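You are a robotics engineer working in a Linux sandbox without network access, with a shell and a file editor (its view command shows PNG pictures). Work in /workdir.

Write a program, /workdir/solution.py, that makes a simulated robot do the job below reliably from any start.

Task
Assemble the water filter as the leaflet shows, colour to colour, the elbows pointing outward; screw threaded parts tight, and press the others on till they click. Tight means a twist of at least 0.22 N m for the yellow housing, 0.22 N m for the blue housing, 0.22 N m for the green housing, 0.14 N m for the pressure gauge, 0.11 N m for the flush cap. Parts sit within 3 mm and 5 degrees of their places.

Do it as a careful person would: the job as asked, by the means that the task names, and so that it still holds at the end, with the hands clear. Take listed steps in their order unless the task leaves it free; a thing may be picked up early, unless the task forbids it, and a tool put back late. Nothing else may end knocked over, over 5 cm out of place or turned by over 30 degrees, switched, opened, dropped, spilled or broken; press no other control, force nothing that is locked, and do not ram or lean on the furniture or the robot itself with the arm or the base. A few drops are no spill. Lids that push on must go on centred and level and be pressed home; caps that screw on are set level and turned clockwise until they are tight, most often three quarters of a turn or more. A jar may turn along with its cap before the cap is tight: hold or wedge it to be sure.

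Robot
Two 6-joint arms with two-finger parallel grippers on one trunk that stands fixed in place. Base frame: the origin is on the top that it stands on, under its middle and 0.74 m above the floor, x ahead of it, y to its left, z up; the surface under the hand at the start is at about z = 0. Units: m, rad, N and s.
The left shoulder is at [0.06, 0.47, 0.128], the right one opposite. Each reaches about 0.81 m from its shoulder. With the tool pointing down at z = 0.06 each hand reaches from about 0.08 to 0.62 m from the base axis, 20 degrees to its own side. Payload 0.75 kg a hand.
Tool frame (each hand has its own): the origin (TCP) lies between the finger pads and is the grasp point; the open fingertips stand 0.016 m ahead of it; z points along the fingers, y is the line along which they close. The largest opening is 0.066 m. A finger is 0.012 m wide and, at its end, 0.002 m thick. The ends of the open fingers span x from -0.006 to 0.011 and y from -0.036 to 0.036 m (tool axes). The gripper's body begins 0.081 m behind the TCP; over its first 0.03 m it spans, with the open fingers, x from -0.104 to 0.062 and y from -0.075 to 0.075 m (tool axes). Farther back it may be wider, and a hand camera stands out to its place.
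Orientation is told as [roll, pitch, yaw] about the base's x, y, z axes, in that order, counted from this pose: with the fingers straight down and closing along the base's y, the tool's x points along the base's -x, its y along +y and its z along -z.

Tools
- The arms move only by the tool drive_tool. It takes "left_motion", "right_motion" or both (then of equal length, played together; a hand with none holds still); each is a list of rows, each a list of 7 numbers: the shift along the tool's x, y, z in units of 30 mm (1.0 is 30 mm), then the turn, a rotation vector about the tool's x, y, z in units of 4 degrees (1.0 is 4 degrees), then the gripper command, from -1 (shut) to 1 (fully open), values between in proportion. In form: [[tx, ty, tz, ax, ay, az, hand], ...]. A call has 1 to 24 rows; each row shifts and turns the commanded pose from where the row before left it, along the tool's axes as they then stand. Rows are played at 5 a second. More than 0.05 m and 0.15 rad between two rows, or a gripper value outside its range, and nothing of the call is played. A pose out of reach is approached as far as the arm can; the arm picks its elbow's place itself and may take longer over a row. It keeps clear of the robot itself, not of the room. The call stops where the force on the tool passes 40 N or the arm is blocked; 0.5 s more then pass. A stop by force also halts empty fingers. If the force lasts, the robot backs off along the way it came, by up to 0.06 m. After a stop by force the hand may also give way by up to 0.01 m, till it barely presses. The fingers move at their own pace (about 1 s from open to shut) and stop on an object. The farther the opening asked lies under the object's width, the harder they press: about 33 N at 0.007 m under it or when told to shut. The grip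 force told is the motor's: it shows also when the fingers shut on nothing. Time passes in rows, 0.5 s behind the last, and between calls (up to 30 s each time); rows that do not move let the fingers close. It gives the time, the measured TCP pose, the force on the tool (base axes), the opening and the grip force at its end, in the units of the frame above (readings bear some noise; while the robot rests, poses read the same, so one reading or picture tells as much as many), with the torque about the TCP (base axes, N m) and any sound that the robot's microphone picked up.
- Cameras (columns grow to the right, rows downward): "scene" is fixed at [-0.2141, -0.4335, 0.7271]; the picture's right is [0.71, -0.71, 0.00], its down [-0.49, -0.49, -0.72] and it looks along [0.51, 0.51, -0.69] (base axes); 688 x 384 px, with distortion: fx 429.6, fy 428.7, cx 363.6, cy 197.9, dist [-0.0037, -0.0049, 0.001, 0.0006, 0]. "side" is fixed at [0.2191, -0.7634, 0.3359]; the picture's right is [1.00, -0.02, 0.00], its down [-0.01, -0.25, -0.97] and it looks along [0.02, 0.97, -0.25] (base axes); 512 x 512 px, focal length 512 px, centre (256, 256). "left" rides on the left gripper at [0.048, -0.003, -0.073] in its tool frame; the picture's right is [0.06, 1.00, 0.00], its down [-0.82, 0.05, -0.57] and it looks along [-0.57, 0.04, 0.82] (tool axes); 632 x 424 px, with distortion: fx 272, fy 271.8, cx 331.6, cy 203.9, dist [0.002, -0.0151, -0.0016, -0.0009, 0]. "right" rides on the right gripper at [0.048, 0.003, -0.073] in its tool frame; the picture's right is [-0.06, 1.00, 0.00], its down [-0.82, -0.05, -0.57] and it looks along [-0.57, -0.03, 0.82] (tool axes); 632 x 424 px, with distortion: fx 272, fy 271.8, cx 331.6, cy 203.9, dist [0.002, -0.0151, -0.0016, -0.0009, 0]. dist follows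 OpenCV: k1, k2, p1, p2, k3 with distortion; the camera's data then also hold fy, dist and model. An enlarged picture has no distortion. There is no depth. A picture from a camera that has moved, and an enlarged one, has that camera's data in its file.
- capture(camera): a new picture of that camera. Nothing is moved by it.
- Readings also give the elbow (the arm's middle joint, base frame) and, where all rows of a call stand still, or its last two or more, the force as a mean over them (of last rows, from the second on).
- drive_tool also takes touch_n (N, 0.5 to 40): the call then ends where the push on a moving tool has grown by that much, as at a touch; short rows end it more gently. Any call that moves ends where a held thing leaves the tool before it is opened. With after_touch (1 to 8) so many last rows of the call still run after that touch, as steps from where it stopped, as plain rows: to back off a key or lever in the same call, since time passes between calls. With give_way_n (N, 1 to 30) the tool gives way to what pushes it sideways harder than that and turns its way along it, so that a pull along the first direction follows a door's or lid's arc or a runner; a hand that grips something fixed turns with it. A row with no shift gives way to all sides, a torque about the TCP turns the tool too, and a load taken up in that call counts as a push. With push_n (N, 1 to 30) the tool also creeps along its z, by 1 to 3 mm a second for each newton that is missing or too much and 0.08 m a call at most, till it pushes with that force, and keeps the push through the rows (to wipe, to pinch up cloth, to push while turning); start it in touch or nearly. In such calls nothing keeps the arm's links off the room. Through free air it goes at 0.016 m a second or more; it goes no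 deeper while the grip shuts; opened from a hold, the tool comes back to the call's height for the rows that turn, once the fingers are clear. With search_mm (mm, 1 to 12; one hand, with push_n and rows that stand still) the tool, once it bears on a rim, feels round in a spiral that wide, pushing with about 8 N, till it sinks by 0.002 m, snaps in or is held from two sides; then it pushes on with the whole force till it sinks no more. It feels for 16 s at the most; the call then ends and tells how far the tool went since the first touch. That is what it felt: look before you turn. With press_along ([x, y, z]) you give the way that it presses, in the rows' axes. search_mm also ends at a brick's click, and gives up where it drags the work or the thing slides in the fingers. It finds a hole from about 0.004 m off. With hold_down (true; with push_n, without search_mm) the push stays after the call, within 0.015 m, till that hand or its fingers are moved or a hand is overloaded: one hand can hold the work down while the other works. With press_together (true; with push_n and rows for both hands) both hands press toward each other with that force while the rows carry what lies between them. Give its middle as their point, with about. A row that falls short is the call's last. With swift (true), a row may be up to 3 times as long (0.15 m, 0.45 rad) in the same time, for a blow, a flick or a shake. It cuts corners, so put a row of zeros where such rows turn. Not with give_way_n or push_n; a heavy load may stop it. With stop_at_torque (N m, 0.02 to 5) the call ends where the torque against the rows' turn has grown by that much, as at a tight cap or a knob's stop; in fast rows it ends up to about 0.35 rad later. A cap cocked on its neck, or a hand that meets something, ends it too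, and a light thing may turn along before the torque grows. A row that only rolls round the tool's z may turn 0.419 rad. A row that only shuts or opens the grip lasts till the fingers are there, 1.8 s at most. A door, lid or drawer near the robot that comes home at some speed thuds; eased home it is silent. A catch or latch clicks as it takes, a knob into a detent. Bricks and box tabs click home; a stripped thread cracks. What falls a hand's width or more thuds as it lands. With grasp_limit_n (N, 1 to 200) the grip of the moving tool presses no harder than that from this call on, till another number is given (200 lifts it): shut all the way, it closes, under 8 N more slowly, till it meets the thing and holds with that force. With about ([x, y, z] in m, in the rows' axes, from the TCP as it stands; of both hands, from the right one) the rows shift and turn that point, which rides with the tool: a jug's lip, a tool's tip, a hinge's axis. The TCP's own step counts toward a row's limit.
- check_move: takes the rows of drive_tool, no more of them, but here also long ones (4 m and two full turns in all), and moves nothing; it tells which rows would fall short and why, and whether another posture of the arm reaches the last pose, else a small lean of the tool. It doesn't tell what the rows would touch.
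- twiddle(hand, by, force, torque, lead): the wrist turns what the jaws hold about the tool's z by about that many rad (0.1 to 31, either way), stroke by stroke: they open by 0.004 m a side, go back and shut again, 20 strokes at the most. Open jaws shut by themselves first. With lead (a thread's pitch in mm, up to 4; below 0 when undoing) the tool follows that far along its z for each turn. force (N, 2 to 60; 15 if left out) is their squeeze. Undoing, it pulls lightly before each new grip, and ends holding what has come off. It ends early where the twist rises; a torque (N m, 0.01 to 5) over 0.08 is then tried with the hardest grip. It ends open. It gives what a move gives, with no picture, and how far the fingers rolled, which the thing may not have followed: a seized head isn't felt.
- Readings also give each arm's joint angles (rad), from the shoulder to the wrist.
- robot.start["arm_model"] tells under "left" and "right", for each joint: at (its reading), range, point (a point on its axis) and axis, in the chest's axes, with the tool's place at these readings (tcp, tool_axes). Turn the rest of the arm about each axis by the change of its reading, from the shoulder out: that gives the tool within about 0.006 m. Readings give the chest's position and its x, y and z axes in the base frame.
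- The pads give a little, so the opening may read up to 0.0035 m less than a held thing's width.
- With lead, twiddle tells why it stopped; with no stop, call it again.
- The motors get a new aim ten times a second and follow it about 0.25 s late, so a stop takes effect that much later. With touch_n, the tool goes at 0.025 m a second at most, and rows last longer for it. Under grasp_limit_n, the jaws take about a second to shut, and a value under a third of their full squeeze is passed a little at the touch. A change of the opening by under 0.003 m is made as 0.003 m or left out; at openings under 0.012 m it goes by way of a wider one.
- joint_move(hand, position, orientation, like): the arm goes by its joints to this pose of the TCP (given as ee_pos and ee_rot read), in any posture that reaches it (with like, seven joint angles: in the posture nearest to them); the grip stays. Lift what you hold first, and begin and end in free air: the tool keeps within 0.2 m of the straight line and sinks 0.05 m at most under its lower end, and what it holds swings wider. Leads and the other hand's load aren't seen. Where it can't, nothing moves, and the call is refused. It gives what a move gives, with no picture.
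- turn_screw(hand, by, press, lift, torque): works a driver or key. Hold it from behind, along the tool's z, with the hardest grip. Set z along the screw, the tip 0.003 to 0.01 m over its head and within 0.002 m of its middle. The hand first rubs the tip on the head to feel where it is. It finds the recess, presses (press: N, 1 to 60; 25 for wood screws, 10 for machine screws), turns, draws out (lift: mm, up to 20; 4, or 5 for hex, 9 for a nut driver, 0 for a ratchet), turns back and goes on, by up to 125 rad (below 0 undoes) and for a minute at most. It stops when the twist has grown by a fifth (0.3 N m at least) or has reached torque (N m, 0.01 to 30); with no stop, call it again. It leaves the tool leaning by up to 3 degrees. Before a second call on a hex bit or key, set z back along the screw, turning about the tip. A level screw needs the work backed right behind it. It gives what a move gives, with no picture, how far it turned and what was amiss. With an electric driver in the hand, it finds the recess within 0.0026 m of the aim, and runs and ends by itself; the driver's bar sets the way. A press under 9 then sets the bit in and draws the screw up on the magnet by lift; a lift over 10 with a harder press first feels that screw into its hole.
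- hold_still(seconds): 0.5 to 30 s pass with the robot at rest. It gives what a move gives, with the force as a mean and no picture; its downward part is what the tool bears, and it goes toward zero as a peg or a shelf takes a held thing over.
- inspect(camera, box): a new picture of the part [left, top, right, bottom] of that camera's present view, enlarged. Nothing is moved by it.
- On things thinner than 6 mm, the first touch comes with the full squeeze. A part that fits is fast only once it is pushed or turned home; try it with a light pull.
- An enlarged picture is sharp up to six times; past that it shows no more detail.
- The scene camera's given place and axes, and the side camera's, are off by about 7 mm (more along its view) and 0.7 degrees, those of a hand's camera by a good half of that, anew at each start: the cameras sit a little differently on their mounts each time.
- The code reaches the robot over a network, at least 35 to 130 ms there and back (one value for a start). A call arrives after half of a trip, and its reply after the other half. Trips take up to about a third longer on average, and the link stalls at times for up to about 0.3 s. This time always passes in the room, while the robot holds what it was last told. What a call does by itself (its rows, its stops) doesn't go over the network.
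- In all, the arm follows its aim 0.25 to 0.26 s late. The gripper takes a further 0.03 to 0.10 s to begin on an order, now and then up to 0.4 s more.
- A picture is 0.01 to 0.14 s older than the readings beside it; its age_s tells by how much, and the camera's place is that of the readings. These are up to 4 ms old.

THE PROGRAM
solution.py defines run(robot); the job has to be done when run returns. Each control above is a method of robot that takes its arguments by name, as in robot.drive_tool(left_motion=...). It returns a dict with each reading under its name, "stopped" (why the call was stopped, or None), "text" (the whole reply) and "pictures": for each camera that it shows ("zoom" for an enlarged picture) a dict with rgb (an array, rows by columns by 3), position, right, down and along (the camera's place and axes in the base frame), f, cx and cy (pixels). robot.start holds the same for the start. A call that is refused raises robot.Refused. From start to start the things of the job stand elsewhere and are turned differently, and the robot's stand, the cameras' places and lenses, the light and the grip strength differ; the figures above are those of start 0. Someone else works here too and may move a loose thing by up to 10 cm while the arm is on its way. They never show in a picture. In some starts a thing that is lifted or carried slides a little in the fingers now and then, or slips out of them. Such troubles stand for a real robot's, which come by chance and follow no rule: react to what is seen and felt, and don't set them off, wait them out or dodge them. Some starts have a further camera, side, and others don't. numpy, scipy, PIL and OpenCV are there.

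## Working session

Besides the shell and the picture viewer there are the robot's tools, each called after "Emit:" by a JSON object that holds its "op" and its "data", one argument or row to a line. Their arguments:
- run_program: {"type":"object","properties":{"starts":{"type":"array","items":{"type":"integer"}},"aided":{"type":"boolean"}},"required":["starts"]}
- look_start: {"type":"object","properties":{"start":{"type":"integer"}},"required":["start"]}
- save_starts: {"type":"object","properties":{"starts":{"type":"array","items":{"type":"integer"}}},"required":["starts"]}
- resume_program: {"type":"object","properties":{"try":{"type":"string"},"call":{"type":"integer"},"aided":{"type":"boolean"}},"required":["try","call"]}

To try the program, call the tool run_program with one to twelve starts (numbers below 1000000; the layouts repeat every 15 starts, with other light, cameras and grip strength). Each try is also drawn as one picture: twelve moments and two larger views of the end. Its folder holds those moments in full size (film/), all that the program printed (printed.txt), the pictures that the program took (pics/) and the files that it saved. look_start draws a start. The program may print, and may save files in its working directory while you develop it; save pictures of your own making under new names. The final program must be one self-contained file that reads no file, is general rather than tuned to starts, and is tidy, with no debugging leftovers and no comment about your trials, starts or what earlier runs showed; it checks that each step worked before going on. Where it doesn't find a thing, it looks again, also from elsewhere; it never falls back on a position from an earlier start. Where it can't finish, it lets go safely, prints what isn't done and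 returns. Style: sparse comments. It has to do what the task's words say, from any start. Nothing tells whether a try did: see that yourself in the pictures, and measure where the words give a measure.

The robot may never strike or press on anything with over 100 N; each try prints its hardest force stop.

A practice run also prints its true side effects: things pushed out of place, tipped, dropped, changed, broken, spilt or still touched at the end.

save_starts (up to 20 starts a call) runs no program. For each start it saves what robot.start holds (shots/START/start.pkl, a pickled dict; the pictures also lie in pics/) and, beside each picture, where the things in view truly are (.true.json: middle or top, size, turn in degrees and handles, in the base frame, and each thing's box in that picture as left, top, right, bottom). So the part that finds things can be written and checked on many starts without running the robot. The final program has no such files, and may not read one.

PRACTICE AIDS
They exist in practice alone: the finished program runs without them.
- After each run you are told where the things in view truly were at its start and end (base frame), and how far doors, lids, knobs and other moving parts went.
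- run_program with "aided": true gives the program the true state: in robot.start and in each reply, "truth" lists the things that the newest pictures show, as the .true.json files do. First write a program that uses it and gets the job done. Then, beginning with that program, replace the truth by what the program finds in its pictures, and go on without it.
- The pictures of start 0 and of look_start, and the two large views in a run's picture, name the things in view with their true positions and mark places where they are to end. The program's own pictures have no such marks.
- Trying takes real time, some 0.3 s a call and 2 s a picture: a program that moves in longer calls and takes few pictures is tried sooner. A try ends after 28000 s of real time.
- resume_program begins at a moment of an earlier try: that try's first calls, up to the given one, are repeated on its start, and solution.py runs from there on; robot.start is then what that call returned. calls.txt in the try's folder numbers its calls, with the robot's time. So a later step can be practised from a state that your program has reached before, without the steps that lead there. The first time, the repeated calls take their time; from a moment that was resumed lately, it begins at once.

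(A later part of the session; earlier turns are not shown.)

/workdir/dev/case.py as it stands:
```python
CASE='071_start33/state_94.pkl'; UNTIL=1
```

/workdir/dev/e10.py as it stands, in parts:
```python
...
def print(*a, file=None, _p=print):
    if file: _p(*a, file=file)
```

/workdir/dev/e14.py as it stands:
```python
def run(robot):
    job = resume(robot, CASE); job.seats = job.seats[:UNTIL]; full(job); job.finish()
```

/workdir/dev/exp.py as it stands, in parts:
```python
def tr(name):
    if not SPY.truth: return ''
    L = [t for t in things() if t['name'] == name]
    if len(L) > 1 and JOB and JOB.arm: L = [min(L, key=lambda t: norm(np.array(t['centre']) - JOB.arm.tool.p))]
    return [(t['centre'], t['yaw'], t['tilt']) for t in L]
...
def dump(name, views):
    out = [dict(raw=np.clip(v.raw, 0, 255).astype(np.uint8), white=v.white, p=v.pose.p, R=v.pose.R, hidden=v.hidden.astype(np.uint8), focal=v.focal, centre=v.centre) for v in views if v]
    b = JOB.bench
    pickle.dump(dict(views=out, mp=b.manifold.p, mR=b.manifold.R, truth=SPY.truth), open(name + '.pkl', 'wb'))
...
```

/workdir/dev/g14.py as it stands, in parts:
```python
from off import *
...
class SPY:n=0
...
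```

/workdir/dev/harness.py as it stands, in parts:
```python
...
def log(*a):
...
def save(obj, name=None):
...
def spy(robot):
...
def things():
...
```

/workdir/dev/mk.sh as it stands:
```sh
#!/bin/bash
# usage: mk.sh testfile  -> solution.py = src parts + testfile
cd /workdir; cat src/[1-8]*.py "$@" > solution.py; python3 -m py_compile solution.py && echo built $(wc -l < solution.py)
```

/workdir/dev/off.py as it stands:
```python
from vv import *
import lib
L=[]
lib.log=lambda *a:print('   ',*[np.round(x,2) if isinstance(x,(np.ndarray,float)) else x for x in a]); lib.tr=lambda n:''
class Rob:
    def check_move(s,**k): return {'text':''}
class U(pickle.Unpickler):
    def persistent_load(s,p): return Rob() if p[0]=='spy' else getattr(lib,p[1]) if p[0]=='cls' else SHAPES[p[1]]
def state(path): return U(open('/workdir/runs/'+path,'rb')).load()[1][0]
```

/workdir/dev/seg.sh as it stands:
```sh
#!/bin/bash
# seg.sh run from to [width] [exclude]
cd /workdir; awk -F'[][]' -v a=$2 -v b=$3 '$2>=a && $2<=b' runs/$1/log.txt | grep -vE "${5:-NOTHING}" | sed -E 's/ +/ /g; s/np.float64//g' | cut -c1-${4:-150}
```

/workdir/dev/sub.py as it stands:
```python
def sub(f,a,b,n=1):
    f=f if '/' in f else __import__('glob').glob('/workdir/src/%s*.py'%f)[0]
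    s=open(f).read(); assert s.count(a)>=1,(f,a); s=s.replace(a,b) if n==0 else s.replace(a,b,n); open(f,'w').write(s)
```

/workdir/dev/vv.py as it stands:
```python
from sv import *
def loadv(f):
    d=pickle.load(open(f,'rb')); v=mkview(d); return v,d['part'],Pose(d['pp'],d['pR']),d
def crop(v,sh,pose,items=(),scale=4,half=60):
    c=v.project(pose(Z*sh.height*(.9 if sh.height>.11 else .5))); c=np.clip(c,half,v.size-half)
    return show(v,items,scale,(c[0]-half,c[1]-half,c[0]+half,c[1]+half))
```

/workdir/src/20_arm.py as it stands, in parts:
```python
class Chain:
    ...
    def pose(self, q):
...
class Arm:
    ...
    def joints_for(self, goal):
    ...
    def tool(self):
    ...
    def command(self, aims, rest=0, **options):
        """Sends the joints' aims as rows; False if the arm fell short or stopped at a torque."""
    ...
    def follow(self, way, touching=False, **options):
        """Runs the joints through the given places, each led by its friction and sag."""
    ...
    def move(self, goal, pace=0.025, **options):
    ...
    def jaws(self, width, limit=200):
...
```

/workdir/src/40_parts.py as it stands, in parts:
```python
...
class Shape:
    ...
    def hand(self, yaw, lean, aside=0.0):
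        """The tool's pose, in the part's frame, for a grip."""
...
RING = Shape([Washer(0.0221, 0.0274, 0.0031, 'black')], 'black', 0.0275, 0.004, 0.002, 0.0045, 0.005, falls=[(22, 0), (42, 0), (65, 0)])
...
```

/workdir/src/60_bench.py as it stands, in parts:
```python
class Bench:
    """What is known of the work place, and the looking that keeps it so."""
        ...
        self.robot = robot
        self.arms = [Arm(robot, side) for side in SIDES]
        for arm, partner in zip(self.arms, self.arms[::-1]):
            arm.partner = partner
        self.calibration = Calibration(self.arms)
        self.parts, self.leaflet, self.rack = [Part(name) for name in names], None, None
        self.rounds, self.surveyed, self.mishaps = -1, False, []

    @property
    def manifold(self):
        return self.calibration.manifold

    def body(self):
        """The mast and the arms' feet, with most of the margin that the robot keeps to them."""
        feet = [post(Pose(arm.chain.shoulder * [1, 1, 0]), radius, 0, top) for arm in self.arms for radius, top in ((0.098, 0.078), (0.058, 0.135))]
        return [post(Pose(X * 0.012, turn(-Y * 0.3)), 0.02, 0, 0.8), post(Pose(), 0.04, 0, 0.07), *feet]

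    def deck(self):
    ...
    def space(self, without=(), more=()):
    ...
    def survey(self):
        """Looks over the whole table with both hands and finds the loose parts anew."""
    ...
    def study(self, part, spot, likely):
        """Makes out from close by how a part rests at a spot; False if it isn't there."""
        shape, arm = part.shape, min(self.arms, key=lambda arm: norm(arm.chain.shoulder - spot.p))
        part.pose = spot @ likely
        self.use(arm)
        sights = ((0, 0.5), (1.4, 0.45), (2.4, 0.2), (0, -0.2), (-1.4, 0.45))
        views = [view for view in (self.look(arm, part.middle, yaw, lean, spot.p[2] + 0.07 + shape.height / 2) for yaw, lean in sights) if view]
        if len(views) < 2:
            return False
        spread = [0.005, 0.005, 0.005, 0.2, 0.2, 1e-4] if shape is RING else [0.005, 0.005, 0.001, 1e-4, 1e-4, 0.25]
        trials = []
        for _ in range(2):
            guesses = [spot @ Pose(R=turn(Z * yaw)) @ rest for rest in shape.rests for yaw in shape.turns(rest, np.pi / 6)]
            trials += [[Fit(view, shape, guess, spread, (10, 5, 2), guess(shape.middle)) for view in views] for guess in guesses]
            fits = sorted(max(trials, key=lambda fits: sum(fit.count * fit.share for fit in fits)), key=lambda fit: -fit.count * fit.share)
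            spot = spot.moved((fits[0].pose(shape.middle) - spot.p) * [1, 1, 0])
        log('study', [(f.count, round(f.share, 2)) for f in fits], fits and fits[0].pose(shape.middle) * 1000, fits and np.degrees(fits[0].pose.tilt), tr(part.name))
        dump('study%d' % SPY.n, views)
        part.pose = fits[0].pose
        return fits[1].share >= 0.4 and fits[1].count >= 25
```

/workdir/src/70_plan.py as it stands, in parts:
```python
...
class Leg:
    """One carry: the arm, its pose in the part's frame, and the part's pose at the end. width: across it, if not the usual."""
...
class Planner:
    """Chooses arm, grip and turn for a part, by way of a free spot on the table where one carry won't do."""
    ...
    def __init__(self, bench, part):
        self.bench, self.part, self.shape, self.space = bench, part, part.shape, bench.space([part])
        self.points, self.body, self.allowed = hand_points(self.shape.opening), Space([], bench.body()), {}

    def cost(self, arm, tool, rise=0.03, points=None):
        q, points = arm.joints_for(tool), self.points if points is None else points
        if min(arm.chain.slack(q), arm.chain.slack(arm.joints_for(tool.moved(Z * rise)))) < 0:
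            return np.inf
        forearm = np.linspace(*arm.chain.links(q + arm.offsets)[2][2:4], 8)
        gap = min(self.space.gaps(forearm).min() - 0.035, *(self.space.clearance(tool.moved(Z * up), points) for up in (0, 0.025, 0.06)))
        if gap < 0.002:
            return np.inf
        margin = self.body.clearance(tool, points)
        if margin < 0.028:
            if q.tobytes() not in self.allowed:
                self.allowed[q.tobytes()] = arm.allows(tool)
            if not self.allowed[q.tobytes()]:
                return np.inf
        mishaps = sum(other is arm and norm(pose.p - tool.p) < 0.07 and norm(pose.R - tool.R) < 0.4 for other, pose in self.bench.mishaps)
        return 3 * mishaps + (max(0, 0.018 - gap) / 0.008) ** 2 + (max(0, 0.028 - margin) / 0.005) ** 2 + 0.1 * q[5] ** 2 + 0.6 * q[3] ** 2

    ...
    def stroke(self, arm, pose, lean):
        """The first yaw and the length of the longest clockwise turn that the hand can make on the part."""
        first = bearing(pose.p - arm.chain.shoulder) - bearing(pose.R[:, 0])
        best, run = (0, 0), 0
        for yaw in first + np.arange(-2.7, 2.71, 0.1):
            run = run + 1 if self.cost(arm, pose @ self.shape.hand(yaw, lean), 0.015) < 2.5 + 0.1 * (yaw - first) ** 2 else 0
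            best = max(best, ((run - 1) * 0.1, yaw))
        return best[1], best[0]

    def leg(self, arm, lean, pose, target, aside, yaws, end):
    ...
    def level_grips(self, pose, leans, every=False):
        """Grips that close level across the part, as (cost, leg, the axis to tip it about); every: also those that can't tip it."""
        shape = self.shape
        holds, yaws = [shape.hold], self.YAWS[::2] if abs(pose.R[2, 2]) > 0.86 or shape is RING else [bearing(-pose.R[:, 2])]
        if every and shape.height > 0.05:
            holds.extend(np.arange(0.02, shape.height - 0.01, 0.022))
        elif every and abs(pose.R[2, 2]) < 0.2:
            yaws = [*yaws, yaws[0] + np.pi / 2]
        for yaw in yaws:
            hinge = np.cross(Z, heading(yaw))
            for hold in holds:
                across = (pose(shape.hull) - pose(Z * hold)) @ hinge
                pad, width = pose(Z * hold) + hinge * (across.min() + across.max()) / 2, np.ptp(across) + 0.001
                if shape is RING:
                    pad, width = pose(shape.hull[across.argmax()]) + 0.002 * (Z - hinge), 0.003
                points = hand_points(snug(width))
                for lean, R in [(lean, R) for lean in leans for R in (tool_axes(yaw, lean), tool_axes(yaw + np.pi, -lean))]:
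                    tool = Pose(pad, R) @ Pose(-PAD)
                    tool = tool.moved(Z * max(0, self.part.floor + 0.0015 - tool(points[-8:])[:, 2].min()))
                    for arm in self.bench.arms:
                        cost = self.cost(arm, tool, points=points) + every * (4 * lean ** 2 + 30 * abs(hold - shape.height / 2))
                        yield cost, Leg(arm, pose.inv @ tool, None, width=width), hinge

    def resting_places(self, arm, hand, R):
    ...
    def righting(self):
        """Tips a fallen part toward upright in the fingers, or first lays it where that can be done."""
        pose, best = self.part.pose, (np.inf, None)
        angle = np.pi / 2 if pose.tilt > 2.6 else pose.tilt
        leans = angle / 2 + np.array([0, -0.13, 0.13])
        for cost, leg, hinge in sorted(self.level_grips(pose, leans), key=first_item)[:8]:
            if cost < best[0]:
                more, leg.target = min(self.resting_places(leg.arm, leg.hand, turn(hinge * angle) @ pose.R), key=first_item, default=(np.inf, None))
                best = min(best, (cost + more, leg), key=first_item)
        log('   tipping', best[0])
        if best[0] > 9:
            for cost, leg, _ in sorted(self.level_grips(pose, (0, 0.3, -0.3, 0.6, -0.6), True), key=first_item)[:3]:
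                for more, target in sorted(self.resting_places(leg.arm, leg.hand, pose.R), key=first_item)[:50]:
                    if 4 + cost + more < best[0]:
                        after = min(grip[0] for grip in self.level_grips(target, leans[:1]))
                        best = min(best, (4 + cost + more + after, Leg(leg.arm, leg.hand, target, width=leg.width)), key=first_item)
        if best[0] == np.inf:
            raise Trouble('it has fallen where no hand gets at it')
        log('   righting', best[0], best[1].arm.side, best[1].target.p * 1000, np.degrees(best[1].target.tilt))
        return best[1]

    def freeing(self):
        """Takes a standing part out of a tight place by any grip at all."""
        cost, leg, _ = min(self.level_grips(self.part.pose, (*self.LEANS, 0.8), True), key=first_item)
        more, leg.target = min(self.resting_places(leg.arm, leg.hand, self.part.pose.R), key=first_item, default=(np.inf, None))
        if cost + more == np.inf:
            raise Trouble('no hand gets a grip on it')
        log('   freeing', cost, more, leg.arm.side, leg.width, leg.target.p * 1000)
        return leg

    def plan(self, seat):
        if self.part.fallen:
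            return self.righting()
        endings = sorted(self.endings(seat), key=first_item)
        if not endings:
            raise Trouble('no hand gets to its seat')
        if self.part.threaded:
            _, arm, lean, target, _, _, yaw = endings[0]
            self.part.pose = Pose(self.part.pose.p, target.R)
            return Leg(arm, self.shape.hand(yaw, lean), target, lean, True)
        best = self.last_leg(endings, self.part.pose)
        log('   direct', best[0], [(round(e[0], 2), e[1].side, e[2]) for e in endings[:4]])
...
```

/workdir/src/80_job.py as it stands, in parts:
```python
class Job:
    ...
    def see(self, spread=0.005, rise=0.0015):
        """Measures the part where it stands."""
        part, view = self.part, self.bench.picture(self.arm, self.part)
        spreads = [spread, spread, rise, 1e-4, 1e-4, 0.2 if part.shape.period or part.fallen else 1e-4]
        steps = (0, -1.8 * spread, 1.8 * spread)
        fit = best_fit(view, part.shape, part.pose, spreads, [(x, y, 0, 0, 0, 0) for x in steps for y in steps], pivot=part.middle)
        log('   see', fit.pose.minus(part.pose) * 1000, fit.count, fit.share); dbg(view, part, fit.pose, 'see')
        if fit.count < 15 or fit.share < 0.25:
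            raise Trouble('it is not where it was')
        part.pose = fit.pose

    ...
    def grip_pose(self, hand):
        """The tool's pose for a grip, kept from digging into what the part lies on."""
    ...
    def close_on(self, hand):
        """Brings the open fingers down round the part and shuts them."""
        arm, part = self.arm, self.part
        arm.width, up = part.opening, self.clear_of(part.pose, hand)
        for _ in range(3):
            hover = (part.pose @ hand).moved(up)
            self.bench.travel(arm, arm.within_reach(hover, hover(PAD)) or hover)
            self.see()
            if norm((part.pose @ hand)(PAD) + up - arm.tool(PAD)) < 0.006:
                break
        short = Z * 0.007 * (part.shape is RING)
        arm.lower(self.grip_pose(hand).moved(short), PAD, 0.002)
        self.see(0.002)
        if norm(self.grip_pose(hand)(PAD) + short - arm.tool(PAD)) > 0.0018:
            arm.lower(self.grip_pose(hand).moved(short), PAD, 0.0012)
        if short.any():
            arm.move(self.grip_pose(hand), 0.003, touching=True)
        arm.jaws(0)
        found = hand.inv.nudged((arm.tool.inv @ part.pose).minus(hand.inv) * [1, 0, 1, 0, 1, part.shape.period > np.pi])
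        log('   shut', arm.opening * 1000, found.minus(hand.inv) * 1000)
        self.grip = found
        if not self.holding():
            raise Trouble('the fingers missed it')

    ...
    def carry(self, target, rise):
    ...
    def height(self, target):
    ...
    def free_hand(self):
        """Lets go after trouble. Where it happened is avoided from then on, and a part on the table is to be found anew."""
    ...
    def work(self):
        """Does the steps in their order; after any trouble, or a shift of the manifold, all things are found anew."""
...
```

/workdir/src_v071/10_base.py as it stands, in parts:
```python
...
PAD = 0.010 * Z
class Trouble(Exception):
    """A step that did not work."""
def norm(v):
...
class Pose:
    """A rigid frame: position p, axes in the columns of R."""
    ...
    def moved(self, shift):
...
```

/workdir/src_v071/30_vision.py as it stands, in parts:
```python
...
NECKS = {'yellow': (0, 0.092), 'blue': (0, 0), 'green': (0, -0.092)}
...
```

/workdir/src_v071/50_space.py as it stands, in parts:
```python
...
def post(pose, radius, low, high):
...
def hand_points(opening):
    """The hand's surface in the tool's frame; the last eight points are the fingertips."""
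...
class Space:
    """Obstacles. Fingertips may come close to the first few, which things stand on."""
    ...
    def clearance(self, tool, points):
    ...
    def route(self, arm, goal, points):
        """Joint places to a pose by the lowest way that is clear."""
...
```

View /tmp/a.png

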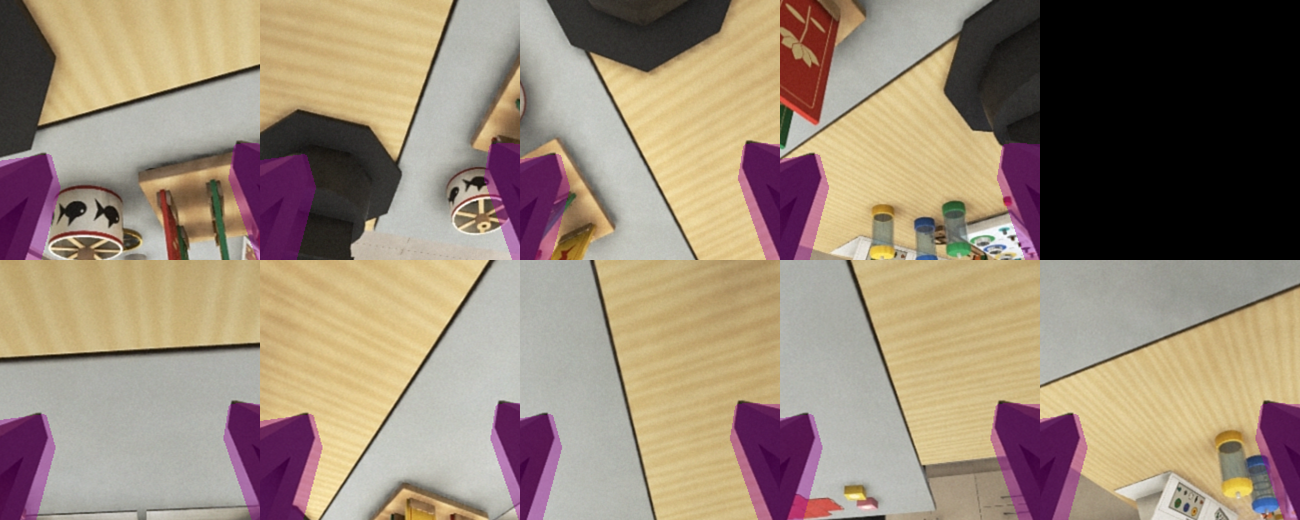

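```bash
cd /workdir && cat > dev/st.py <<'EOF'
import re,glob,numpy as np,collections,sys
np.set_printoptions(linewidth=200,precision=1,suppress=True)
D=collections.defaultdict(list)
for f in [f for p in sys.argv[1:] for f in glob.glob('/workdir/runs/%s*/log.txt'%p)]:
    step='';low=None
    for l in open(f):
        if 'STEP' in l: step=[k for k in ('ring','vent','cartridge','housing','flush','gauge','tap','elbow') if k in l.split('STEP')[1]][0]
        m=re.match(r'\[(\d+)\]\s+lower \[(.*?)\]',l)
        if m: low=np.array(m[2].split(),float)
        m=re.match(r'\[(\d+)\]\s+touch \[(.*?)\]',l)
        if m: v=np.array(m[2].split(),float); D[step].append([np.hypot(*low[:2]),np.hypot(*v[:2]),v[2]])
        if ' END ' in l: D[step+'N'].append(1)
        m=re.match(r'\[(\d+)\]\s+shut (\S+) \[(.*?)\]',l)
        if m and step=='ring': D['ringN2'].append(np.array(m[3].split(),float)[2])
for k,v in D.items():
    if 'N' not in k: v=np.array(v); print(k,len(v),'/',len(D[k+'N']),'before',np.percentile(v[:,0],[50,90,100]),'after',np.percentile(v[:,1],[50,90,100]),'z',np.percentile(v[:,2],[0,10,50,90,100]))
print('ring z',np.percentile(D['ringN2'],[0,5,25,50,75,95,100]))
EOF
python3 dev/st.py 060 069 071
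```

```text
cartridge 55 / 54 before [0.5 0.7 1. ] after [0.4 1.  1.8] z [13.6 14.  15.3 16.6 17.2]
housing 53 / 53 before [0.5 0.8 1.1] after [1.2 2.  4.2] z [ 5.8  6.3  7.5  9.2 10.9]
vent 59 / 53 before [0.6 0.8 1.4] after [0.5 1.  1.5] z [ 4.   5.4  8.1  9.3 11.8]
flush 100 / 15 before [0.6 1.4 4. ] after [1.1 2.6 5.1] z [ 7.1  9.5 12.3 13.2 14.7]
gauge 17 / 15 before [0.5 0.7 0.9] after [0.7 1.  2.7] z [ 8.   8.3  9.7 11.9 12.6]
tap 18 / 18 before [0.5 0.8 0.8] after [0.5 0.7 0.9] z [ 8.7  9.2  9.9 10.5 11.4]
elbow 39 / 33 before [0.4 0.8 0.8] after [0.6 1.3 3.3] z [ 8.2  9.3 10.6 11.8 12.1]
ring z [-4.7 -3.8 -1.9 -0.3  0.7  2.   5.8]
```

```bash
cd /workdir && python3 dev/st.py 060 | grep -E "flush|gauge|elbow"; for d in runs/060* runs/069* runs/071*; do echo -n "$(basename $d):$(awk '/STEP/{s=$0} / touch /{if(s~/flush/)n++} END{print n+0}' $d/log.txt) "; done; echo; dev/seg.sh 069_start22 1556 1600 150 "found|manifold|saved|direct|stray|fix" | head -50
```

```text
flush 12 / 10 before [0.8 1.4 4. ] after [0.6 1.  3.9] z [ 7.1  8.4  9.3 11.  14.7]
gauge 10 / 10 before [0.5 0.8 0.9] after [0.6 0.9 1.1] z [ 8.   8.1  9.3 11.3 12.6]
elbow 20 / 20 before [0.4 0.8 0.8] after [0.5 0.9 1.4] z [ 8.2  9.1 10.4 11.1 11.7]
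060_start30:1 060_start31:1 060_start32:2 060_start33:1 060_start34:2 060_start35:1 060_start36:1 060_start37:1 060_start38:1 060_start39:1 069_start22:40 069_start31:1 069_start35:40 069_start36:1 071_start30:1 071_start32:0 071_start33:1 071_start38:4 
[1556] probe [ 1.08 0.22 13.1 ] [ 0.85 -2.68 17.55] []
[1558] in hand [-0.02 -0.04 -0.03 0.95 -0.36 -0. ] 39 0.7 39 39
[1559] lower [-1.81 -1.1 1.17] [ 3.19 0.48 -5.24 1.76 3.85 -0.01]
[1560] lower [ 0.2 -0.59 -0.62] [ 0.25 6.57 -9.51 -0.79 6.21 -0.29]
[1561] touch [-0.79 0.44 12.9 ] [-1.7 4.5 6.4] []
[1562] probe [-0.52 -0.18 12.76] [ 0.4 -1.42 17.95] []
[1564] in hand [ 0.02 -0.06 0.06 0.61 -0.06 -0. ] 42 0.75 42 45
[1565] lower [-0.41 3.72 -5.86] [-1.35 6.71 8.56 1.18 4.19 -0.4 ]
[1566] lower [0.47 1.83 0.03] [-3.19 -7.68 13.2 3.58 -6.18 -3.1 ]
[1567] lower [ 0.16 2.64 -1.38] [-1.18 -8.01 19.69 -0.84 -8.92 1.82]
[1568] lower [-0.99 0.89 1.17] [ 3.03 -6.34 8.47 -3.9 -1.62 4.52]
[1569] lower [-0.24 0.95 -2.98] [ 1.02 0.84 9.25 -2.52 -6.21 2.41]
[1570] lower [-0.32 1.47 -1.08] [-0.3 -5.54 13.72 0.52 -7.31 3.36]
[1571] touch [ 2.19 -0.87 12.69] [ 2.5 -13.3 4.7] []
[1572] probe [ 2.35 -1.13 12.69] [ 0.16 1.12 16.64] []
[1574] in hand [-0.06 -0.09 -0.02 1.19 -0.54 0. ] 40 0.7 40 40
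[1575] lower [-1.62 1.96 -3.81] [ 1.16 6.52 1.49 2.54 6.52 -3.02]
[1576] lower [ 0.01 -0.02 -3.27] [-0.53 6.62 -1.01 1.22 -1.46 -3.25]
[1577] lower [ 0.06 1.66 -0.33] [-0.2 -6.3 13.04 -1.69 -5.8 2.28]
[1578] lower [ 0.36 -0.7 1.82] [ 0.25 -5. 2.73 -1.56 -4.78 -0.2 ]
[1579] lower [ 0.26 0.16 -2.28] [ 0.15 9.24 -8.26 -1.61 7.11 2.37]
[1580] lower [ 1.2 0.91 -3.19] [-2.71 4.05 3.61 0.05 -3.7 -4.58]
[1581] touch [ 0.31 -0.29 13.09] [-0.2 -2.1 7. ] []
[1582] probe [ 0.4 -0.5 13.07] [-0.23 0.17 16.43] []
[1584] in hand [ 0. 0.04 0.05 0.79 -0.2 0. ] 45 0.79 45 46
[1585] lower [-0.81 1.1 -0.91] [ 0.71 -5.64 13.28 0.62 -7.68 -3.99]
[1586] lower [-0.23 0.19 -0.41] [ 1.46 4.32 -5.6 -2.63 6.68 3.96]
[1587] touch [-0.05 -1.28 12.83] [-1.2 7.4 5.6] []
[1588] probe [-0.16 -2.18 12.85] [-0.8 3.32 16.22] []
[1588] TROUBLE flush cap it does not go on []
```

```bash
cd /workdir/dev && python3 - <<'EOF'
from sub import sub
sub('20', """    @property
    def twist(self):""", """    def sink(self, point, height):
        \"\"\"Goes on down after lowering, with the joints' leads as they are, until a point of the tool is at a height.\"\"\"
        for _ in range(3):
            gap = self.tool(point)[2] - height
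            if gap > 0.001:
                self.command([self.aim + self.joints_for(self.tool.moved(-Z * gap)) - self.q], rest=1)

    @property
    def twist(self):""")
sub('80', """            arm.move(self.grip_pose(hand), 0.003, touching=True)
""", """            arm.sink(PAD, self.grip_pose(hand)(PAD)[2])
""")
sub('70', """ + 0.002 * (Z - hinge), 0.003""", """ + 0.001 * Z - 0.002 * hinge, 0.003""")
sub('70', """                        cost = self.cost(arm, tool, points=points) + every * (4 * lean ** 2 + 30 * abs(hold - shape.height / 2))
""", """                        cost = self.cost(arm, tool, points=points) + every * (4 * lean ** 2 + 30 * abs(hold - shape.height / 2))
                        cost += (shape is RING) * 200 * (pose.p[2] + shape.radius - pad[2])
""")
sub('60', """        part.pose = fits[0].pose
        return fits[1].share >= 0.4 and fits[1].count >= 25""", """        part.pose, witness = fits[0].pose, fits[len(fits) // 2 if shape is RING else 1]
        return witness.share >= 0.4 and witness.count >= 25""")
EOF
python3 g14.py | tail -3; cat > g16.py <<'EOF'
from off import *
job=state('073_start33/state_355.pkl'); b=job.bench
part=[p for p in b.parts if p.shape is RING and p.pose.tilt>.3][0]; pl=Planner(b,part); print(part.pose.p,part.pose.R[:,2]); e=[p for p in b.parts if p.name=='orange elbow'][0]; print(e.pose.p)
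G=list(pl.level_grips(part.pose,(0,.3,.6),True))
for c,leg,h in G:
    T=part.pose@leg.hand
    if T(PAD)[2]>.03 and leg.arm.side=='left': print(c,T(PAD),T.R[:,2].round(1),pl.space.clearance(T,hand_points(.016)).round(4))
EOF
python3 g16.py | head -22
```

```text
       direct inf [(np.float64(1.41), 'left', 0), (np.float64(1.42), 'left', 0), (np.float64(1.88), 'left', 0.15), (np.float64(1.88), 'left', 0.15)]
       freeing 10.63 0.0 left 0.0 [401.08 358.87  20.66]
left False [0.3828 0.1604 0.0255] [-0.  0. -1.] [-0.866  0.5   -0.   ] 1.813847541809082
[0.4075 0.1501 0.0196] [-0.6431  0.2328  0.7295]
[0.406 0.146 0.   ]
inf [0.4132 0.1302 0.0354] [ 0.  0. -1.] -0.004
inf [0.4132 0.1302 0.0354] [ 0.  0. -1.] -0.004
inf [0.4132 0.1302 0.0354] [-0.3 -0.1 -1. ] -0.0051
inf [0.4132 0.1302 0.0354] [-0.3 -0.1 -1. ] -0.0051
inf [0.4132 0.1302 0.0354] [-0.5 -0.3 -0.8] -0.0057
inf [0.4132 0.1302 0.0354] [-0.5 -0.3 -0.8] -0.0156
inf [0.4225 0.1425 0.0401] [ 0.  0. -1.] -0.0034
inf [0.4225 0.1425 0.0401] [ 0.  0. -1.] -0.0034
inf [0.4225 0.1425 0.0401] [-0.1 -0.3 -1. ] -0.0062
inf [0.4225 0.1425 0.0401] [-0.1 -0.3 -1. ] -0.0062
inf [0.4225 0.1425 0.0401] [-0.3 -0.5 -0.8] -0.0034
inf [0.4225 0.1425 0.0401] [-0.3 -0.5 -0.8] -0.0034
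inf [0.4252 0.1545 0.0386] [ 0.  0. -1.] -0.0036
inf [0.4252 0.1545 0.0386] [ 0.  0. -1.] -0.0036
inf [0.4252 0.1545 0.0386] [ 0.  -0.3 -1. ] -0.0088
inf [0.4252 0.1545 0.0386] [ 0.  -0.3 -1. ] -0.0088
inf [0.4252 0.1545 0.0386] [ 0.  -0.6 -0.8] -0.008
inf [0.4252 0.1545 0.0386] [ 0.  -0.6 -0.8] -0.008
inf [0.4218 0.1686 0.0305] [ 0.  0. -1.] -0.0048
inf [0.4218 0.1686 0.0305] [ 0.  0. -1.] -0.0048
```

```bash
cd /workdir && dev/mk.sh dev/harness.py dev/exp.py dev/case.py dev/e14.py
```

```text
built 1927
```

Emit:
{"op": "resume_program", "data": {
  "try": "071_start33",
  "call": 94,
  "aided": true
}}

```text
start 33: the program ran to its end; ended at 927 s after 623 calls; force stops 0; side effects: none; picture: runs/074_start33/film.png
truly, at the start (base frame, m): seal ring middle [0.407, 0.071, 0.029], turned -89.0 degrees; seal ring middle [0.409, -0.017, 0.029], turned -89.0 degrees; seal ring middle [0.41, -0.105, 0.029], turned -89.0 degrees; yellow cartridge middle [0.378, 0.265, 0.05], turned -91.0 degrees; yellow housing middle [0.448, -0.307, 0.063], turned -109.0 degrees; vent cap middle [0.196, -0.171, 0.009], turned -98.0 degrees; blue cartridge middle [0.511, 0.38, 0.05], turned -69.0 degrees; blue housing middle [0.409, -0.188, 0.063], turned -98.0 degrees; vent cap middle [0.153, -0.207, 0.009], turned -81.0 degrees; green cartridge middle [0.411, 0.198, 0.05], turned -87.0 degrees; green housing middle [0.309, -0.214, 0.063], turned -106.0 degrees; vent cap middle [0.15, -0.283, 0.009], turned -118.0 degrees; orange elbow middle [0.418, 0.143, 0.019], turned 178.0 degrees; teal elbow middle [0.313, 0.256, 0.019], turned -33.0 degrees; tap grip middle [0.227, 0.265, 0.015], turned 19.0 degrees; pressure gauge middle [0.158, 0.226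, 0.016], turned -91.0 degrees
truly, at the end (base frame, m): seal ring middle [0.402, 0.141, 0.022], turned 12.0 degrees; seal ring middle [0.409, -0.017, 0.029], turned -89.0 degrees; seal ring middle [0.41, -0.105, 0.029], turned -89.0 degrees; yellow cartridge middle [0.378, 0.265, 0.05], turned -91.0 degrees; yellow housing middle [0.448, -0.307, 0.063], turned -109.0 degrees; vent cap middle [0.196, -0.171, 0.009], turned -98.0 degrees; blue cartridge middle [0.511, 0.38, 0.05], turned -69.0 degrees; blue housing middle [0.409, -0.188, 0.063], turned -98.0 degrees; vent cap middle [0.153, -0.207, 0.009], turned -81.0 degrees; green cartridge middle [0.411, 0.198, 0.05], turned -87.0 degrees; green housing middle [0.309, -0.214, 0.063], turned -106.0 degrees; vent cap middle [0.15, -0.283, 0.009], turned -118.0 degrees; orange elbow middle [0.418, 0.143, 0.019], turned 178.0 degrees; teal elbow middle [0.313, 0.256, 0.019], turned -33.0 degrees; tap grip middle [0.227, 0.265, 0.015], turned 19.0 degrees; pressure gauge middle [0.158, 0.226, 0.016], turned -91.0 degrees
seal ring on the yellow neck: it is not where it was
seal ring on the yellow neck: no hand gets a grip on it
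seal ring on the yellow neck: no hand gets a grip on it
seal ring on the yellow neck: no hand gets a grip on it
seal ring on the yellow neck: no hand gets a grip on it
seal ring on the yellow neck: no hand gets a grip on it
Not done: seal ring on the yellow neck
```

```bash
cd /workdir && dev/seg.sh 074_start33 0 460 130 "found|manifold|saved|direct|stray|fix|lower" | head -30; echo "CASE='071_start32/state_146.pkl'; UNTIL=3" > dev/case.py;  dev/mk.sh dev/harness.py dev/exp.py dev/case.py dev/e14.py
```

```text
[94] STEP seal ring on the yellow neck
[94] plan 2.34 left 0 [310.12 133.16 36.53]
[96] see [ 0. 0. 0. 0. 0. -0.] 0 0.0
[96] TROUBLE seal ring on the yellow neck it is not where it was [([0.402, 0.141, 0.022], 12.0, 129)]
[151] study [(130, 0.9), (10, 0.07), (0, 0.0), (0, 0.0)] [ 206.94 -526.29 41.48] 51.41 [([0.402, 0.141, 0.022], 12.0, 129), ([0.40
[163] study [(137, 0.95), (133, 0.94), (132, 0.94), (120, 0.99), (67, 0.47)] [400.64 143.53 21.66] 51.89 [([0.402, 0.141, 0.022], 
[163] STEP seal ring on the yellow neck
[217] TROUBLE seal ring on the yellow neck no hand gets a grip on it [([0.402, 0.141, 0.022], 12.0, 129), ([0.409, -0.017, 0.029],
[270] study [(108, 0.75), (79, 0.55), (0, 0.0), (0, 0.0)] [ 346.81 -543.93 50.37] 72.95 [([0.402, 0.141, 0.022], 12.0, 129), ([0.4
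[279] study [(92, 0.75), (93, 0.65), (0, 0.0), (0, 0.0)] [ 371.42 -527.56 38.72] 50.26 [([0.402, 0.141, 0.022], 12.0, 129), ([0.40
[288] study [(134, 0.93), (59, 0.41), (5, 0.04), (0, 0.0)] [ 320.92 -544.88 50.45] 73.38 [([0.402, 0.141, 0.022], 12.0, 129), ([0.
[300] study [(139, 0.97), (137, 0.97), (127, 0.98), (133, 0.92), (64, 0.44)] [400.22 144.44 22.15] 52.2 [([0.402, 0.141, 0.022], 1
[300] STEP seal ring on the yellow neck
[354] TROUBLE seal ring on the yellow neck no hand gets a grip on it [([0.402, 0.141, 0.022], 12.0, 129), ([0.409, -0.017, 0.029],
[409] study [(139, 0.97), (135, 0.96), (133, 0.92), (123, 0.97), (63, 0.44)] [400.89 143.57 21.82] 51.89 [([0.402, 0.141, 0.022], 
[409] STEP seal ring on the yellow neck
built 1927
```

Emit:
{"op": "resume_program", "data": {
  "try": "071_start32",
  "call": 146,
  "aided": true
}}

```text
start 32: the program ran to its end; ended at 524 s after 183 calls; force stops 0; side effects: none; picture: runs/075_start32/film.png
truly, at the start (base frame, m): seal ring middle [0.428, 0.116, 0.029], turned -91.0 degrees; seal ring middle [0.426, 0.028, 0.029], turned -91.0 degrees; seal ring middle [0.425, -0.06, 0.029], turned -91.0 degrees; yellow cartridge middle [0.397, 0.316, 0.05], turned -78.0 degrees; yellow housing middle [0.453, -0.302, 0.063], turned -56.0 degrees; vent cap middle [0.216, -0.155, 0.009], turned -74.0 degrees; blue cartridge middle [0.488, 0.315, 0.05], turned -90.0 degrees; blue housing middle [0.408, -0.178, 0.063], turned -106.0 degrees; vent cap middle [0.164, -0.188, 0.009], turned -54.0 degrees; green cartridge middle [0.471, 0.259, 0.05], turned -76.0 degrees; green housing middle [0.31, -0.196, 0.063], turned -79.0 degrees; vent cap middle [0.295, -0.311, 0.009], turned -70.0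 degrees; orange elbow middle [0.406, 0.228, 0.019], turned 157.0 degrees; teal elbow middle [0.312, 0.316, 0.019], turned 3.0 degrees; tap grip middle [0.228, 0.239, 0.015], turned -12.0 degrees; pressure gauge middle [0.146, 0.249, 0.016], turned -79.0 degrees
truly, at the end (base frame, m): seal ring middle [0.312, 0.133, 0.038], turned -140.0 degrees; seal ring middle [0.312, 0.04, 0.038], turned -153.0 degrees; seal ring middle [0.312, -0.052, 0.038], turned -28.0 degrees; yellow cartridge middle [0.397, 0.316, 0.05], turned -78.0 degrees; yellow housing middle [0.453, -0.302, 0.063], turned -56.0 degrees; vent cap middle [0.216, -0.155, 0.009], turned -74.0 degrees; blue cartridge middle [0.488, 0.315, 0.05], turned -90.0 degrees; blue housing middle [0.408, -0.178, 0.063], turned -106.0 degrees; vent cap middle [0.164, -0.188, 0.009], turned -54.0 degrees; green cartridge middle [0.471, 0.259, 0.05], turned -76.0 degrees; green housing middle [0.31, -0.196, 0.063], turned -79.0 degrees; vent cap middle [0.295, -0.311, 0.009], turned -70.0 degrees; orange elbow middle [0.406, 0.228, 0.019], turned 157.0 degrees; teal elbow middle [0.312, 0.316, 0.019], turned 3.0 degrees; tap grip middle [0.228, 0.239, 0.015], turned -12.0 degrees; pressure gauge middle [0.146, 0.249, 0.016], turned -79.0 degrees
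seal ring on the green neck: it is not where it was
seal ring on the green neck: the fingers missed it
The filter is assembled.
```

```bash
cd /workdir && dev/seg.sh 075_start32 0 460 130 "found|manifold|saved|direct|fix|lower" | head -30
```

```text
[146] STEP seal ring on the green neck
[146] plan 2.23 right 0 [309.71 -53.02 36.91]
[149] see [-3.19 1.85 -0.21 -0. -0. -0. ] 6 0.06
[149] TROUBLE seal ring on the green neck it is not where it was [([0.382, -0.035, 0.014], -68.0, 26)]
[200] stray seal ring 0.54 [380. -36. 0.]
[200] stray seal ring 0.36 [376. -40. 27.]
[200] stray seal ring 0.31 [ 210. -534. 27.]
[200] stray seal ring 0.24 [14. 42. 27.]
[200] stray seal ring 0.24 [ 24. -374. 0.]
[200] stray seal ring 0.23 [ 46. -368. 27.]
[200] stray seal ring 0.23 [ 28. 372. 0.]
[211] study [(128, 0.95), (129, 0.93), (130, 0.92), (93, 0.65), (90, 0.62)] [382.68 -37.6 15.06] 20.13 [([0.312, 0.133, 0.038], -1
[211] STEP seal ring on the green neck
[211] plan 2.3 right 0 [309.71 -53.02 36.91]
[213] see [-1.7 0.91 -2.13 0. -0. -0. ] 40 0.4
[216] see [-1.31 -0.63 -1.81 0. -0. -0. ] 31 0.32
[220] shut 0.0 [ 0.65 0. -2.2 -0. 1.54 -0. ]
[220] TROUBLE seal ring on the green neck the fingers missed it [([0.382, -0.034, 0.014], -67.0, 26)]
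[267] stray seal ring 0.45 [380. -32. 0.]
[267] stray seal ring 0.4 [ 292. -536. 27.]
[267] stray seal ring 0.33 [ 320. -536. 27.]
[267] stray seal ring 0.28 [ 164. -436. 27.]
[267] stray seal ring 0.28 [ 160. -448. 0.]
[267] stray seal ring 0.26 [378. -38. 27.]
[267] stray seal ring 0.25 [236. 126. 36.91]
[267] stray seal ring 0.24 [214. 102. 36.91]
[267] stray seal ring 0.24 [ 162. -500. 0.]
[267] stray seal ring 0.23 [40. 20. 27.]
[267] stray seal ring 0.23 [20. 40. 27.]
[279] study [(126, 0.94), (128, 0.9), (124, 0.92), (100, 0.69), (83, 0.58)] [379.76 -35.07 14.76] 25.82 [([0.312, 0.133, 0.038], -
```

```bash
cd /workdir/dev && python3 - <<'EOF'
from sub import sub
sub('80', """        spreads = [spread, spread, rise, 1e-4, 1e-4, 0.2 if""", """        tilt = 0.1 if part.shape is RING and part.pose.tilt > 0.1 else 1e-4
        spreads = [spread, spread, rise, tilt, tilt, 0.2 if""")
sub('70', """Space([], bench.body()), {}
""", """Space([], bench.body()), {}
        self.least_gap = 0.002
""")
sub('70', "        if gap < 0.002:", "        if gap < self.least_gap:")
sub('70', """        if best[0] == np.inf:
            raise Trouble('it has fallen where no hand gets at it')
        log('   righting', best[0], best[1].arm.side, best[1].target.p * 1000, np.degrees(best[1].target.tilt))
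        return best[1]
""", """        return best
""")
sub('70', """        if cost + more == np.inf:
            raise Trouble('no hand gets a grip on it')
        log('   freeing', cost, more, leg.arm.side, leg.width, leg.target.p * 1000)
        return leg

    def plan(self, seat):
        if self.part.fallen:
            return self.righting()
        endings = sorted(self.endings(seat), key=first_item)
        if not endings:
            raise Trouble('no hand gets to its seat')
        if self.part.threaded:
            _, arm, lean, target, _, _, yaw = endings[0]
            self.part.pose = Pose(self.part.pose.p, target.R)
            return Leg(arm, self.shape.hand(yaw, lean), target, lean, True)
""", """        return cost + more, leg

    def toward(self, seat):
        endings = sorted(self.endings(seat), key=first_item)
        if not endings:
            return np.inf, None
        if self.part.threaded:
            cost, arm, lean, target, _, _, yaw = endings[0]
            self.part.pose = Pose(self.part.pose.p, target.R)
            return cost, Leg(arm, self.shape.hand(yaw, lean), target, lean, True)
""")
sub('70', """        if best[0] == np.inf:
            return self.freeing()
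        log('   plan', best[0], best[1].arm.side, best[1].lean, best[1].target.p * 1000)
        return best[1]""", """        return best if best[0] < np.inf else self.freeing()

    def plan(self, seat):
        \"\"\"The next carry. Where no grip is clear, the hand may brush the part's neighbours.\"\"\"
        for self.least_gap in (0.002, -0.005):
            cost, leg = self.righting() if self.part.fallen else self.toward(seat)
            if cost < np.inf:
                log('   plan', cost, self.least_gap * 1000, leg.arm.side, leg.lean, leg.width * 1000, leg.target.p * 1000, np.degrees(leg.target.tilt))
                return leg
        raise Trouble('no hand gets a grip on it')""")
EOF
python3 g14.py | tail -3; echo "CASE='071_start33/state_94.pkl'; UNTIL=3" > case.py; cd ..;  dev/mk.sh dev/harness.py dev/exp.py dev/case.py dev/e14.py
```

```text
       direct inf [(np.float64(1.41), 'left', 0), (np.float64(1.42), 'left', 0), (np.float64(1.88), 'left', 0.15), (np.float64(1.88), 'left', 0.15)]
       plan 10.64 2.0 left 0.0 3.0 [401.08 358.87  20.66] 51.52
left False [0.3828 0.1604 0.0255] [-0.  0. -1.] [-0.866  0.5   -0.   ] 1.4617860317230225
built 1927
```

Emit:
{"op": "resume_program", "data": {
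  "try": "071_start33",
  "call": 94,
  "aided": true
}}

```text
start 33: the program ran to its end; ended at 514 s after 320 calls; force stops 0; side effects: none; picture: runs/076_start33/film.png
truly, at the start (base frame, m): seal ring middle [0.407, 0.071, 0.029], turned -89.0 degrees; seal ring middle [0.409, -0.017, 0.029], turned -89.0 degrees; seal ring middle [0.41, -0.105, 0.029], turned -89.0 degrees; yellow cartridge middle [0.378, 0.265, 0.05], turned -91.0 degrees; yellow housing middle [0.448, -0.307, 0.063], turned -109.0 degrees; vent cap middle [0.196, -0.171, 0.009], turned -98.0 degrees; blue cartridge middle [0.511, 0.38, 0.05], turned -69.0 degrees; blue housing middle [0.409, -0.188, 0.063], turned -98.0 degrees; vent cap middle [0.153, -0.207, 0.009], turned -81.0 degrees; green cartridge middle [0.411, 0.198, 0.05], turned -87.0 degrees; green housing middle [0.309, -0.214, 0.063], turned -106.0 degrees; vent cap middle [0.15, -0.283, 0.009], turned -118.0 degrees; orange elbow middle [0.418, 0.143, 0.019], turned 178.0 degrees; teal elbow middle [0.313, 0.256, 0.019], turned -33.0 degrees; tap grip middle [0.227, 0.265, 0.015], turned 19.0 degrees; pressure gauge middle [0.158, 0.226, 0.016], turned -91.0 degrees
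truly, at the end (base frame, m): seal ring middle [0.312, 0.132, 0.038], turned 97.0 degrees; seal ring middle [0.312, 0.04, 0.038], turned -25.0 degrees; seal ring middle [0.312, -0.052, 0.038], turned -37.0 degrees; yellow cartridge middle [0.378, 0.265, 0.05], turned -91.0 degrees; yellow housing middle [0.448, -0.307, 0.063], turned -109.0 degrees; vent cap middle [0.196, -0.171, 0.009], turned -98.0 degrees; blue cartridge middle [0.511, 0.38, 0.05], turned -69.0 degrees; blue housing middle [0.409, -0.188, 0.063], turned -98.0 degrees; vent cap middle [0.153, -0.207, 0.009], turned -81.0 degrees; green cartridge middle [0.41, 0.199, 0.05], turned -88.0 degrees; green housing middle [0.309, -0.214, 0.063], turned -106.0 degrees; vent cap middle [0.15, -0.283, 0.009], turned -118.0 degrees; orange elbow middle [0.413, 0.156, 0.019], turned -175.0 degrees; teal elbow middle [0.313, 0.256, 0.019], turned -33.0 degrees; tap grip middle [0.227, 0.265, 0.015], turned 19.0 degrees; pressure gauge middle [0.158, 0.226, 0.016], turned -91.0 degrees
seal ring on the yellow neck: it is not where it was
seal ring on the yellow neck: the fingers missed it
The filter is assembled.
```

```bash
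cd /workdir && dev/seg.sh 076_start33 0 960 130 "found|manifold|saved|direct|stray|fix|lower|study" | head -40
```

```text
[94] STEP seal ring on the yellow neck
[94] plan 2.34 2.0 left 0 0.0 [310.12 133.16 36.53] 0.0
[96] see [ 0. 0. 0. 0. 0. -0.] 0 0.0
[96] TROUBLE seal ring on the yellow neck it is not where it was [([0.402, 0.141, 0.022], 12.0, 129)]
[156] STEP seal ring on the yellow neck
[213] plan 11.32 2.0 left 0.0 3.0 [401.08 358.87 20.46] 51.55
[216] see [ -0.24 0.14 -0.26 -2.3 -11.05 0. ] 114 0.97
[218] see [ 0.16 0.04 0.21 -6.93 0.3 -0. ] 89 0.98
[223] shut 0.0 [ 0.76 0. 0.07 0. -2.11 -0. ]
[223] TROUBLE seal ring on the yellow neck the fingers missed it [([0.409, 0.149, 0.02], 25.0, 138)]
[284] STEP seal ring on the yellow neck
[340] plan 10.17 -5.0 left 0 0.0 [310.12 133.16 36.53] 0.0
[343] see [ 0.8 -0.04 0.32 9.69 11.51 0.01] 62 0.98
[350] see [ 3.55 1.11 0.96 -150.52 78.54 0.02] 77 0.96
[352] MOVED seal ring [0.415, 0.144, 0.02] 141 by 4.47 hand 49.67
[355] MOVED seal ring [0.414, 0.153, 0.048] 135 by 29.48 hand 42.2
[356] MOVED seal ring [0.412, 0.15, 0.029] 130 by 19.34 hand 48.46
[357] MOVED seal ring [0.411, 0.146, 0.029] 134 by 4.12 hand 48.79
[358] shut 4.2 [ 5.18 0. -5.34 0. 6.68 0. ]
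[359] MOVED orange elbow [0.412, 0.156, 0.019] 1 by 16.67 hand 50.54
[359] MOVED seal ring [0.411, 0.155, 0.033] 141 by 11.75 hand 41.65
[360] in hand [0. 0. 0. 0. 0. 0.] 0 0.0 0 0
[363] in hand [-2.24 1.93 -2.72 15.23 14.25 -0.08] 51 0.81 51 59
[365] in hand [ 0.14 0.32 -1.17 7.51 -20.31 0. ] 62 1.0 62 62
[369] MOVED seal ring [0.312, 0.132, 0.038] 180 by 27.04 hand 35.65
[371] seated [ 0.14 -0.7 -1.14 45.05 38.78 0.03] 76 0.78 [([0.312, 0.132, 0.038], 97.0, 180)]
[371] END seal ring on the yellow neck [([0.312, 0.132, 0.038], 97.0, 180)]
[371] STEP seal ring on the blue neck
[371] plan 2.48 2.0 right 0 0.0 [311.08 41.17 36.53] 0.0
[374] see [-0. -1.59 0.44 0. 0. 0. ] 91 0.9
[377] see [-0.04 -0.13 0.3 -0. 0. 0. ] 80 0.87
[379] shut 4.8 [ 0.29 0. -3.21 -0. -2.25 -0. ]
[381] in hand [ 2.96 -1.73 -0.04 -8.53 0.21 -0. ] 68 1.0 68 68
[384] in hand [-0.19 0.01 -0.12 -2.2 0.8 -0. ] 66 0.99 66 66
[386] in hand [ 0.01 -0.04 0.02 -3.45 2.23 0. ] 66 0.99 66 66
[392] MOVED seal ring [0.312, 0.04, 0.038] 0 by 19.0 hand 37.36
[394] seated [ 0.37 0.4 0.14 -23.99 4.74 0. ] 77 0.79 [([0.312, 0.04, 0.038], -25.0, 0)]
[394] END seal ring on the blue neck [([0.312, 0.04, 0.038], -25.0, 0)]
[394] STEP seal ring on the green neck
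[394] plan 2.65 2.0 right 0 0.0 [312.04 -50.83 36.53] 0.0
```

```bash
cd /workdir/dev && python3 - <<'EOF'
from sub import sub
sub('70', "self.YAWS[::2] if abs(pose.R[2, 2]) > 0.86 or shape is RING else", "self.YAWS[::2] if abs(pose.R[2, 2]) > 0.86 else")
sub('70', "yaws = [*yaws, yaws[0] + np.pi / 2]", "yaws.append(yaws[0] + np.pi / 2)")
sub('70', """                if shape is RING:
                    pad, width = pose(shape.hull[across.argmax()]) + 0.001 * Z - 0.002 * hinge, 0.003
""", "")
sub('70', """                        cost += (shape is RING) * 200 * (pose.p[2] + shape.radius - pad[2])
""", "")
EOF
cat > e15.py <<'EOF'
def run(robot):
    global JOB
    JOB = job = Job(spy(robot)); b = job.bench
    rng = np.random.default_rng(int(robot.start['pictures']['left']['rgb'].sum()) % 100000)
    plain = Bench.travel; left = [0]; last = []
    fl0 = Bench.find_leaflet
    def fl(self, survey, table): last[:] = survey.views; fl0(self, survey, table)
    Bench.find_leaflet = fl
    class Dropped(Exception): pass
    def travel(self, arm, goal, without=(), load=np.zeros((0, 3))):
        if len(load) and left[0] and not job.part.fallen and norm((goal.p - b.manifold(job.seats[0].local.p))[:2]) < 0.04:
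            left[0] -= 1
            way = self.space(without).route(arm, goal, np.r_[load, hand_points(max(arm.width, arm.opening))])
            arm.follow(way[:1 + rng.integers(len(way))]); log('DROP', job.part.name, tr(job.part.name))
            arm.jaws(min(.066, job.part.shape.width + .012)); SPY.hold_still(seconds=1); arm.jaws(0); SPY.hold_still(seconds=1.5); SPY.capture(camera='scene')
            log('LANDED', [(t['centre'], t['tilt']) for t in things() if t['name'] == job.part.name]); save((job, None))
            raise Dropped
        plain(self, arm, goal, without, load)
    Bench.travel = travel
    job.all = job.seats; job.seats = [s for s in job.all if s.name == 'pressure gauge']; left[0] = 5
    space0 = Bench.space
    def space(self, without=(), more=()):
        return space0(self, without, [*more, *(post(b.manifold @ Pose((*p, 0)), .027, 0, .175) for p in NECKS.values())] if b.surveyed else more)
    Bench.space = space
    while True:
        try:
            job.work(); break
        except Dropped:
            part = job.part; job.free_hand(); b.survey()
            t = [t for t in things() if t['name'] == part.name]
            if t and t[0]['tilt'] > 170:
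                dump('survey%d' % SPY.n, last); save((job, None)); log('UPSIDE', t[0]['centre'], part.pose and part.middle)
                if not part.pose: b.study(part, Pose((*t[0]['centre'][:2], t[0]['foot_top_z'][0])), part.shape.rests[-1]); return
    log('DONE', bool(job.seats[0].part))
def print(*a, file=None, _p=print):
    if file: _p(*a, file=file)
EOF
cd ..;  dev/mk.sh dev/harness.py dev/exp.py dev/e15.py
```

```text
built 1957
```

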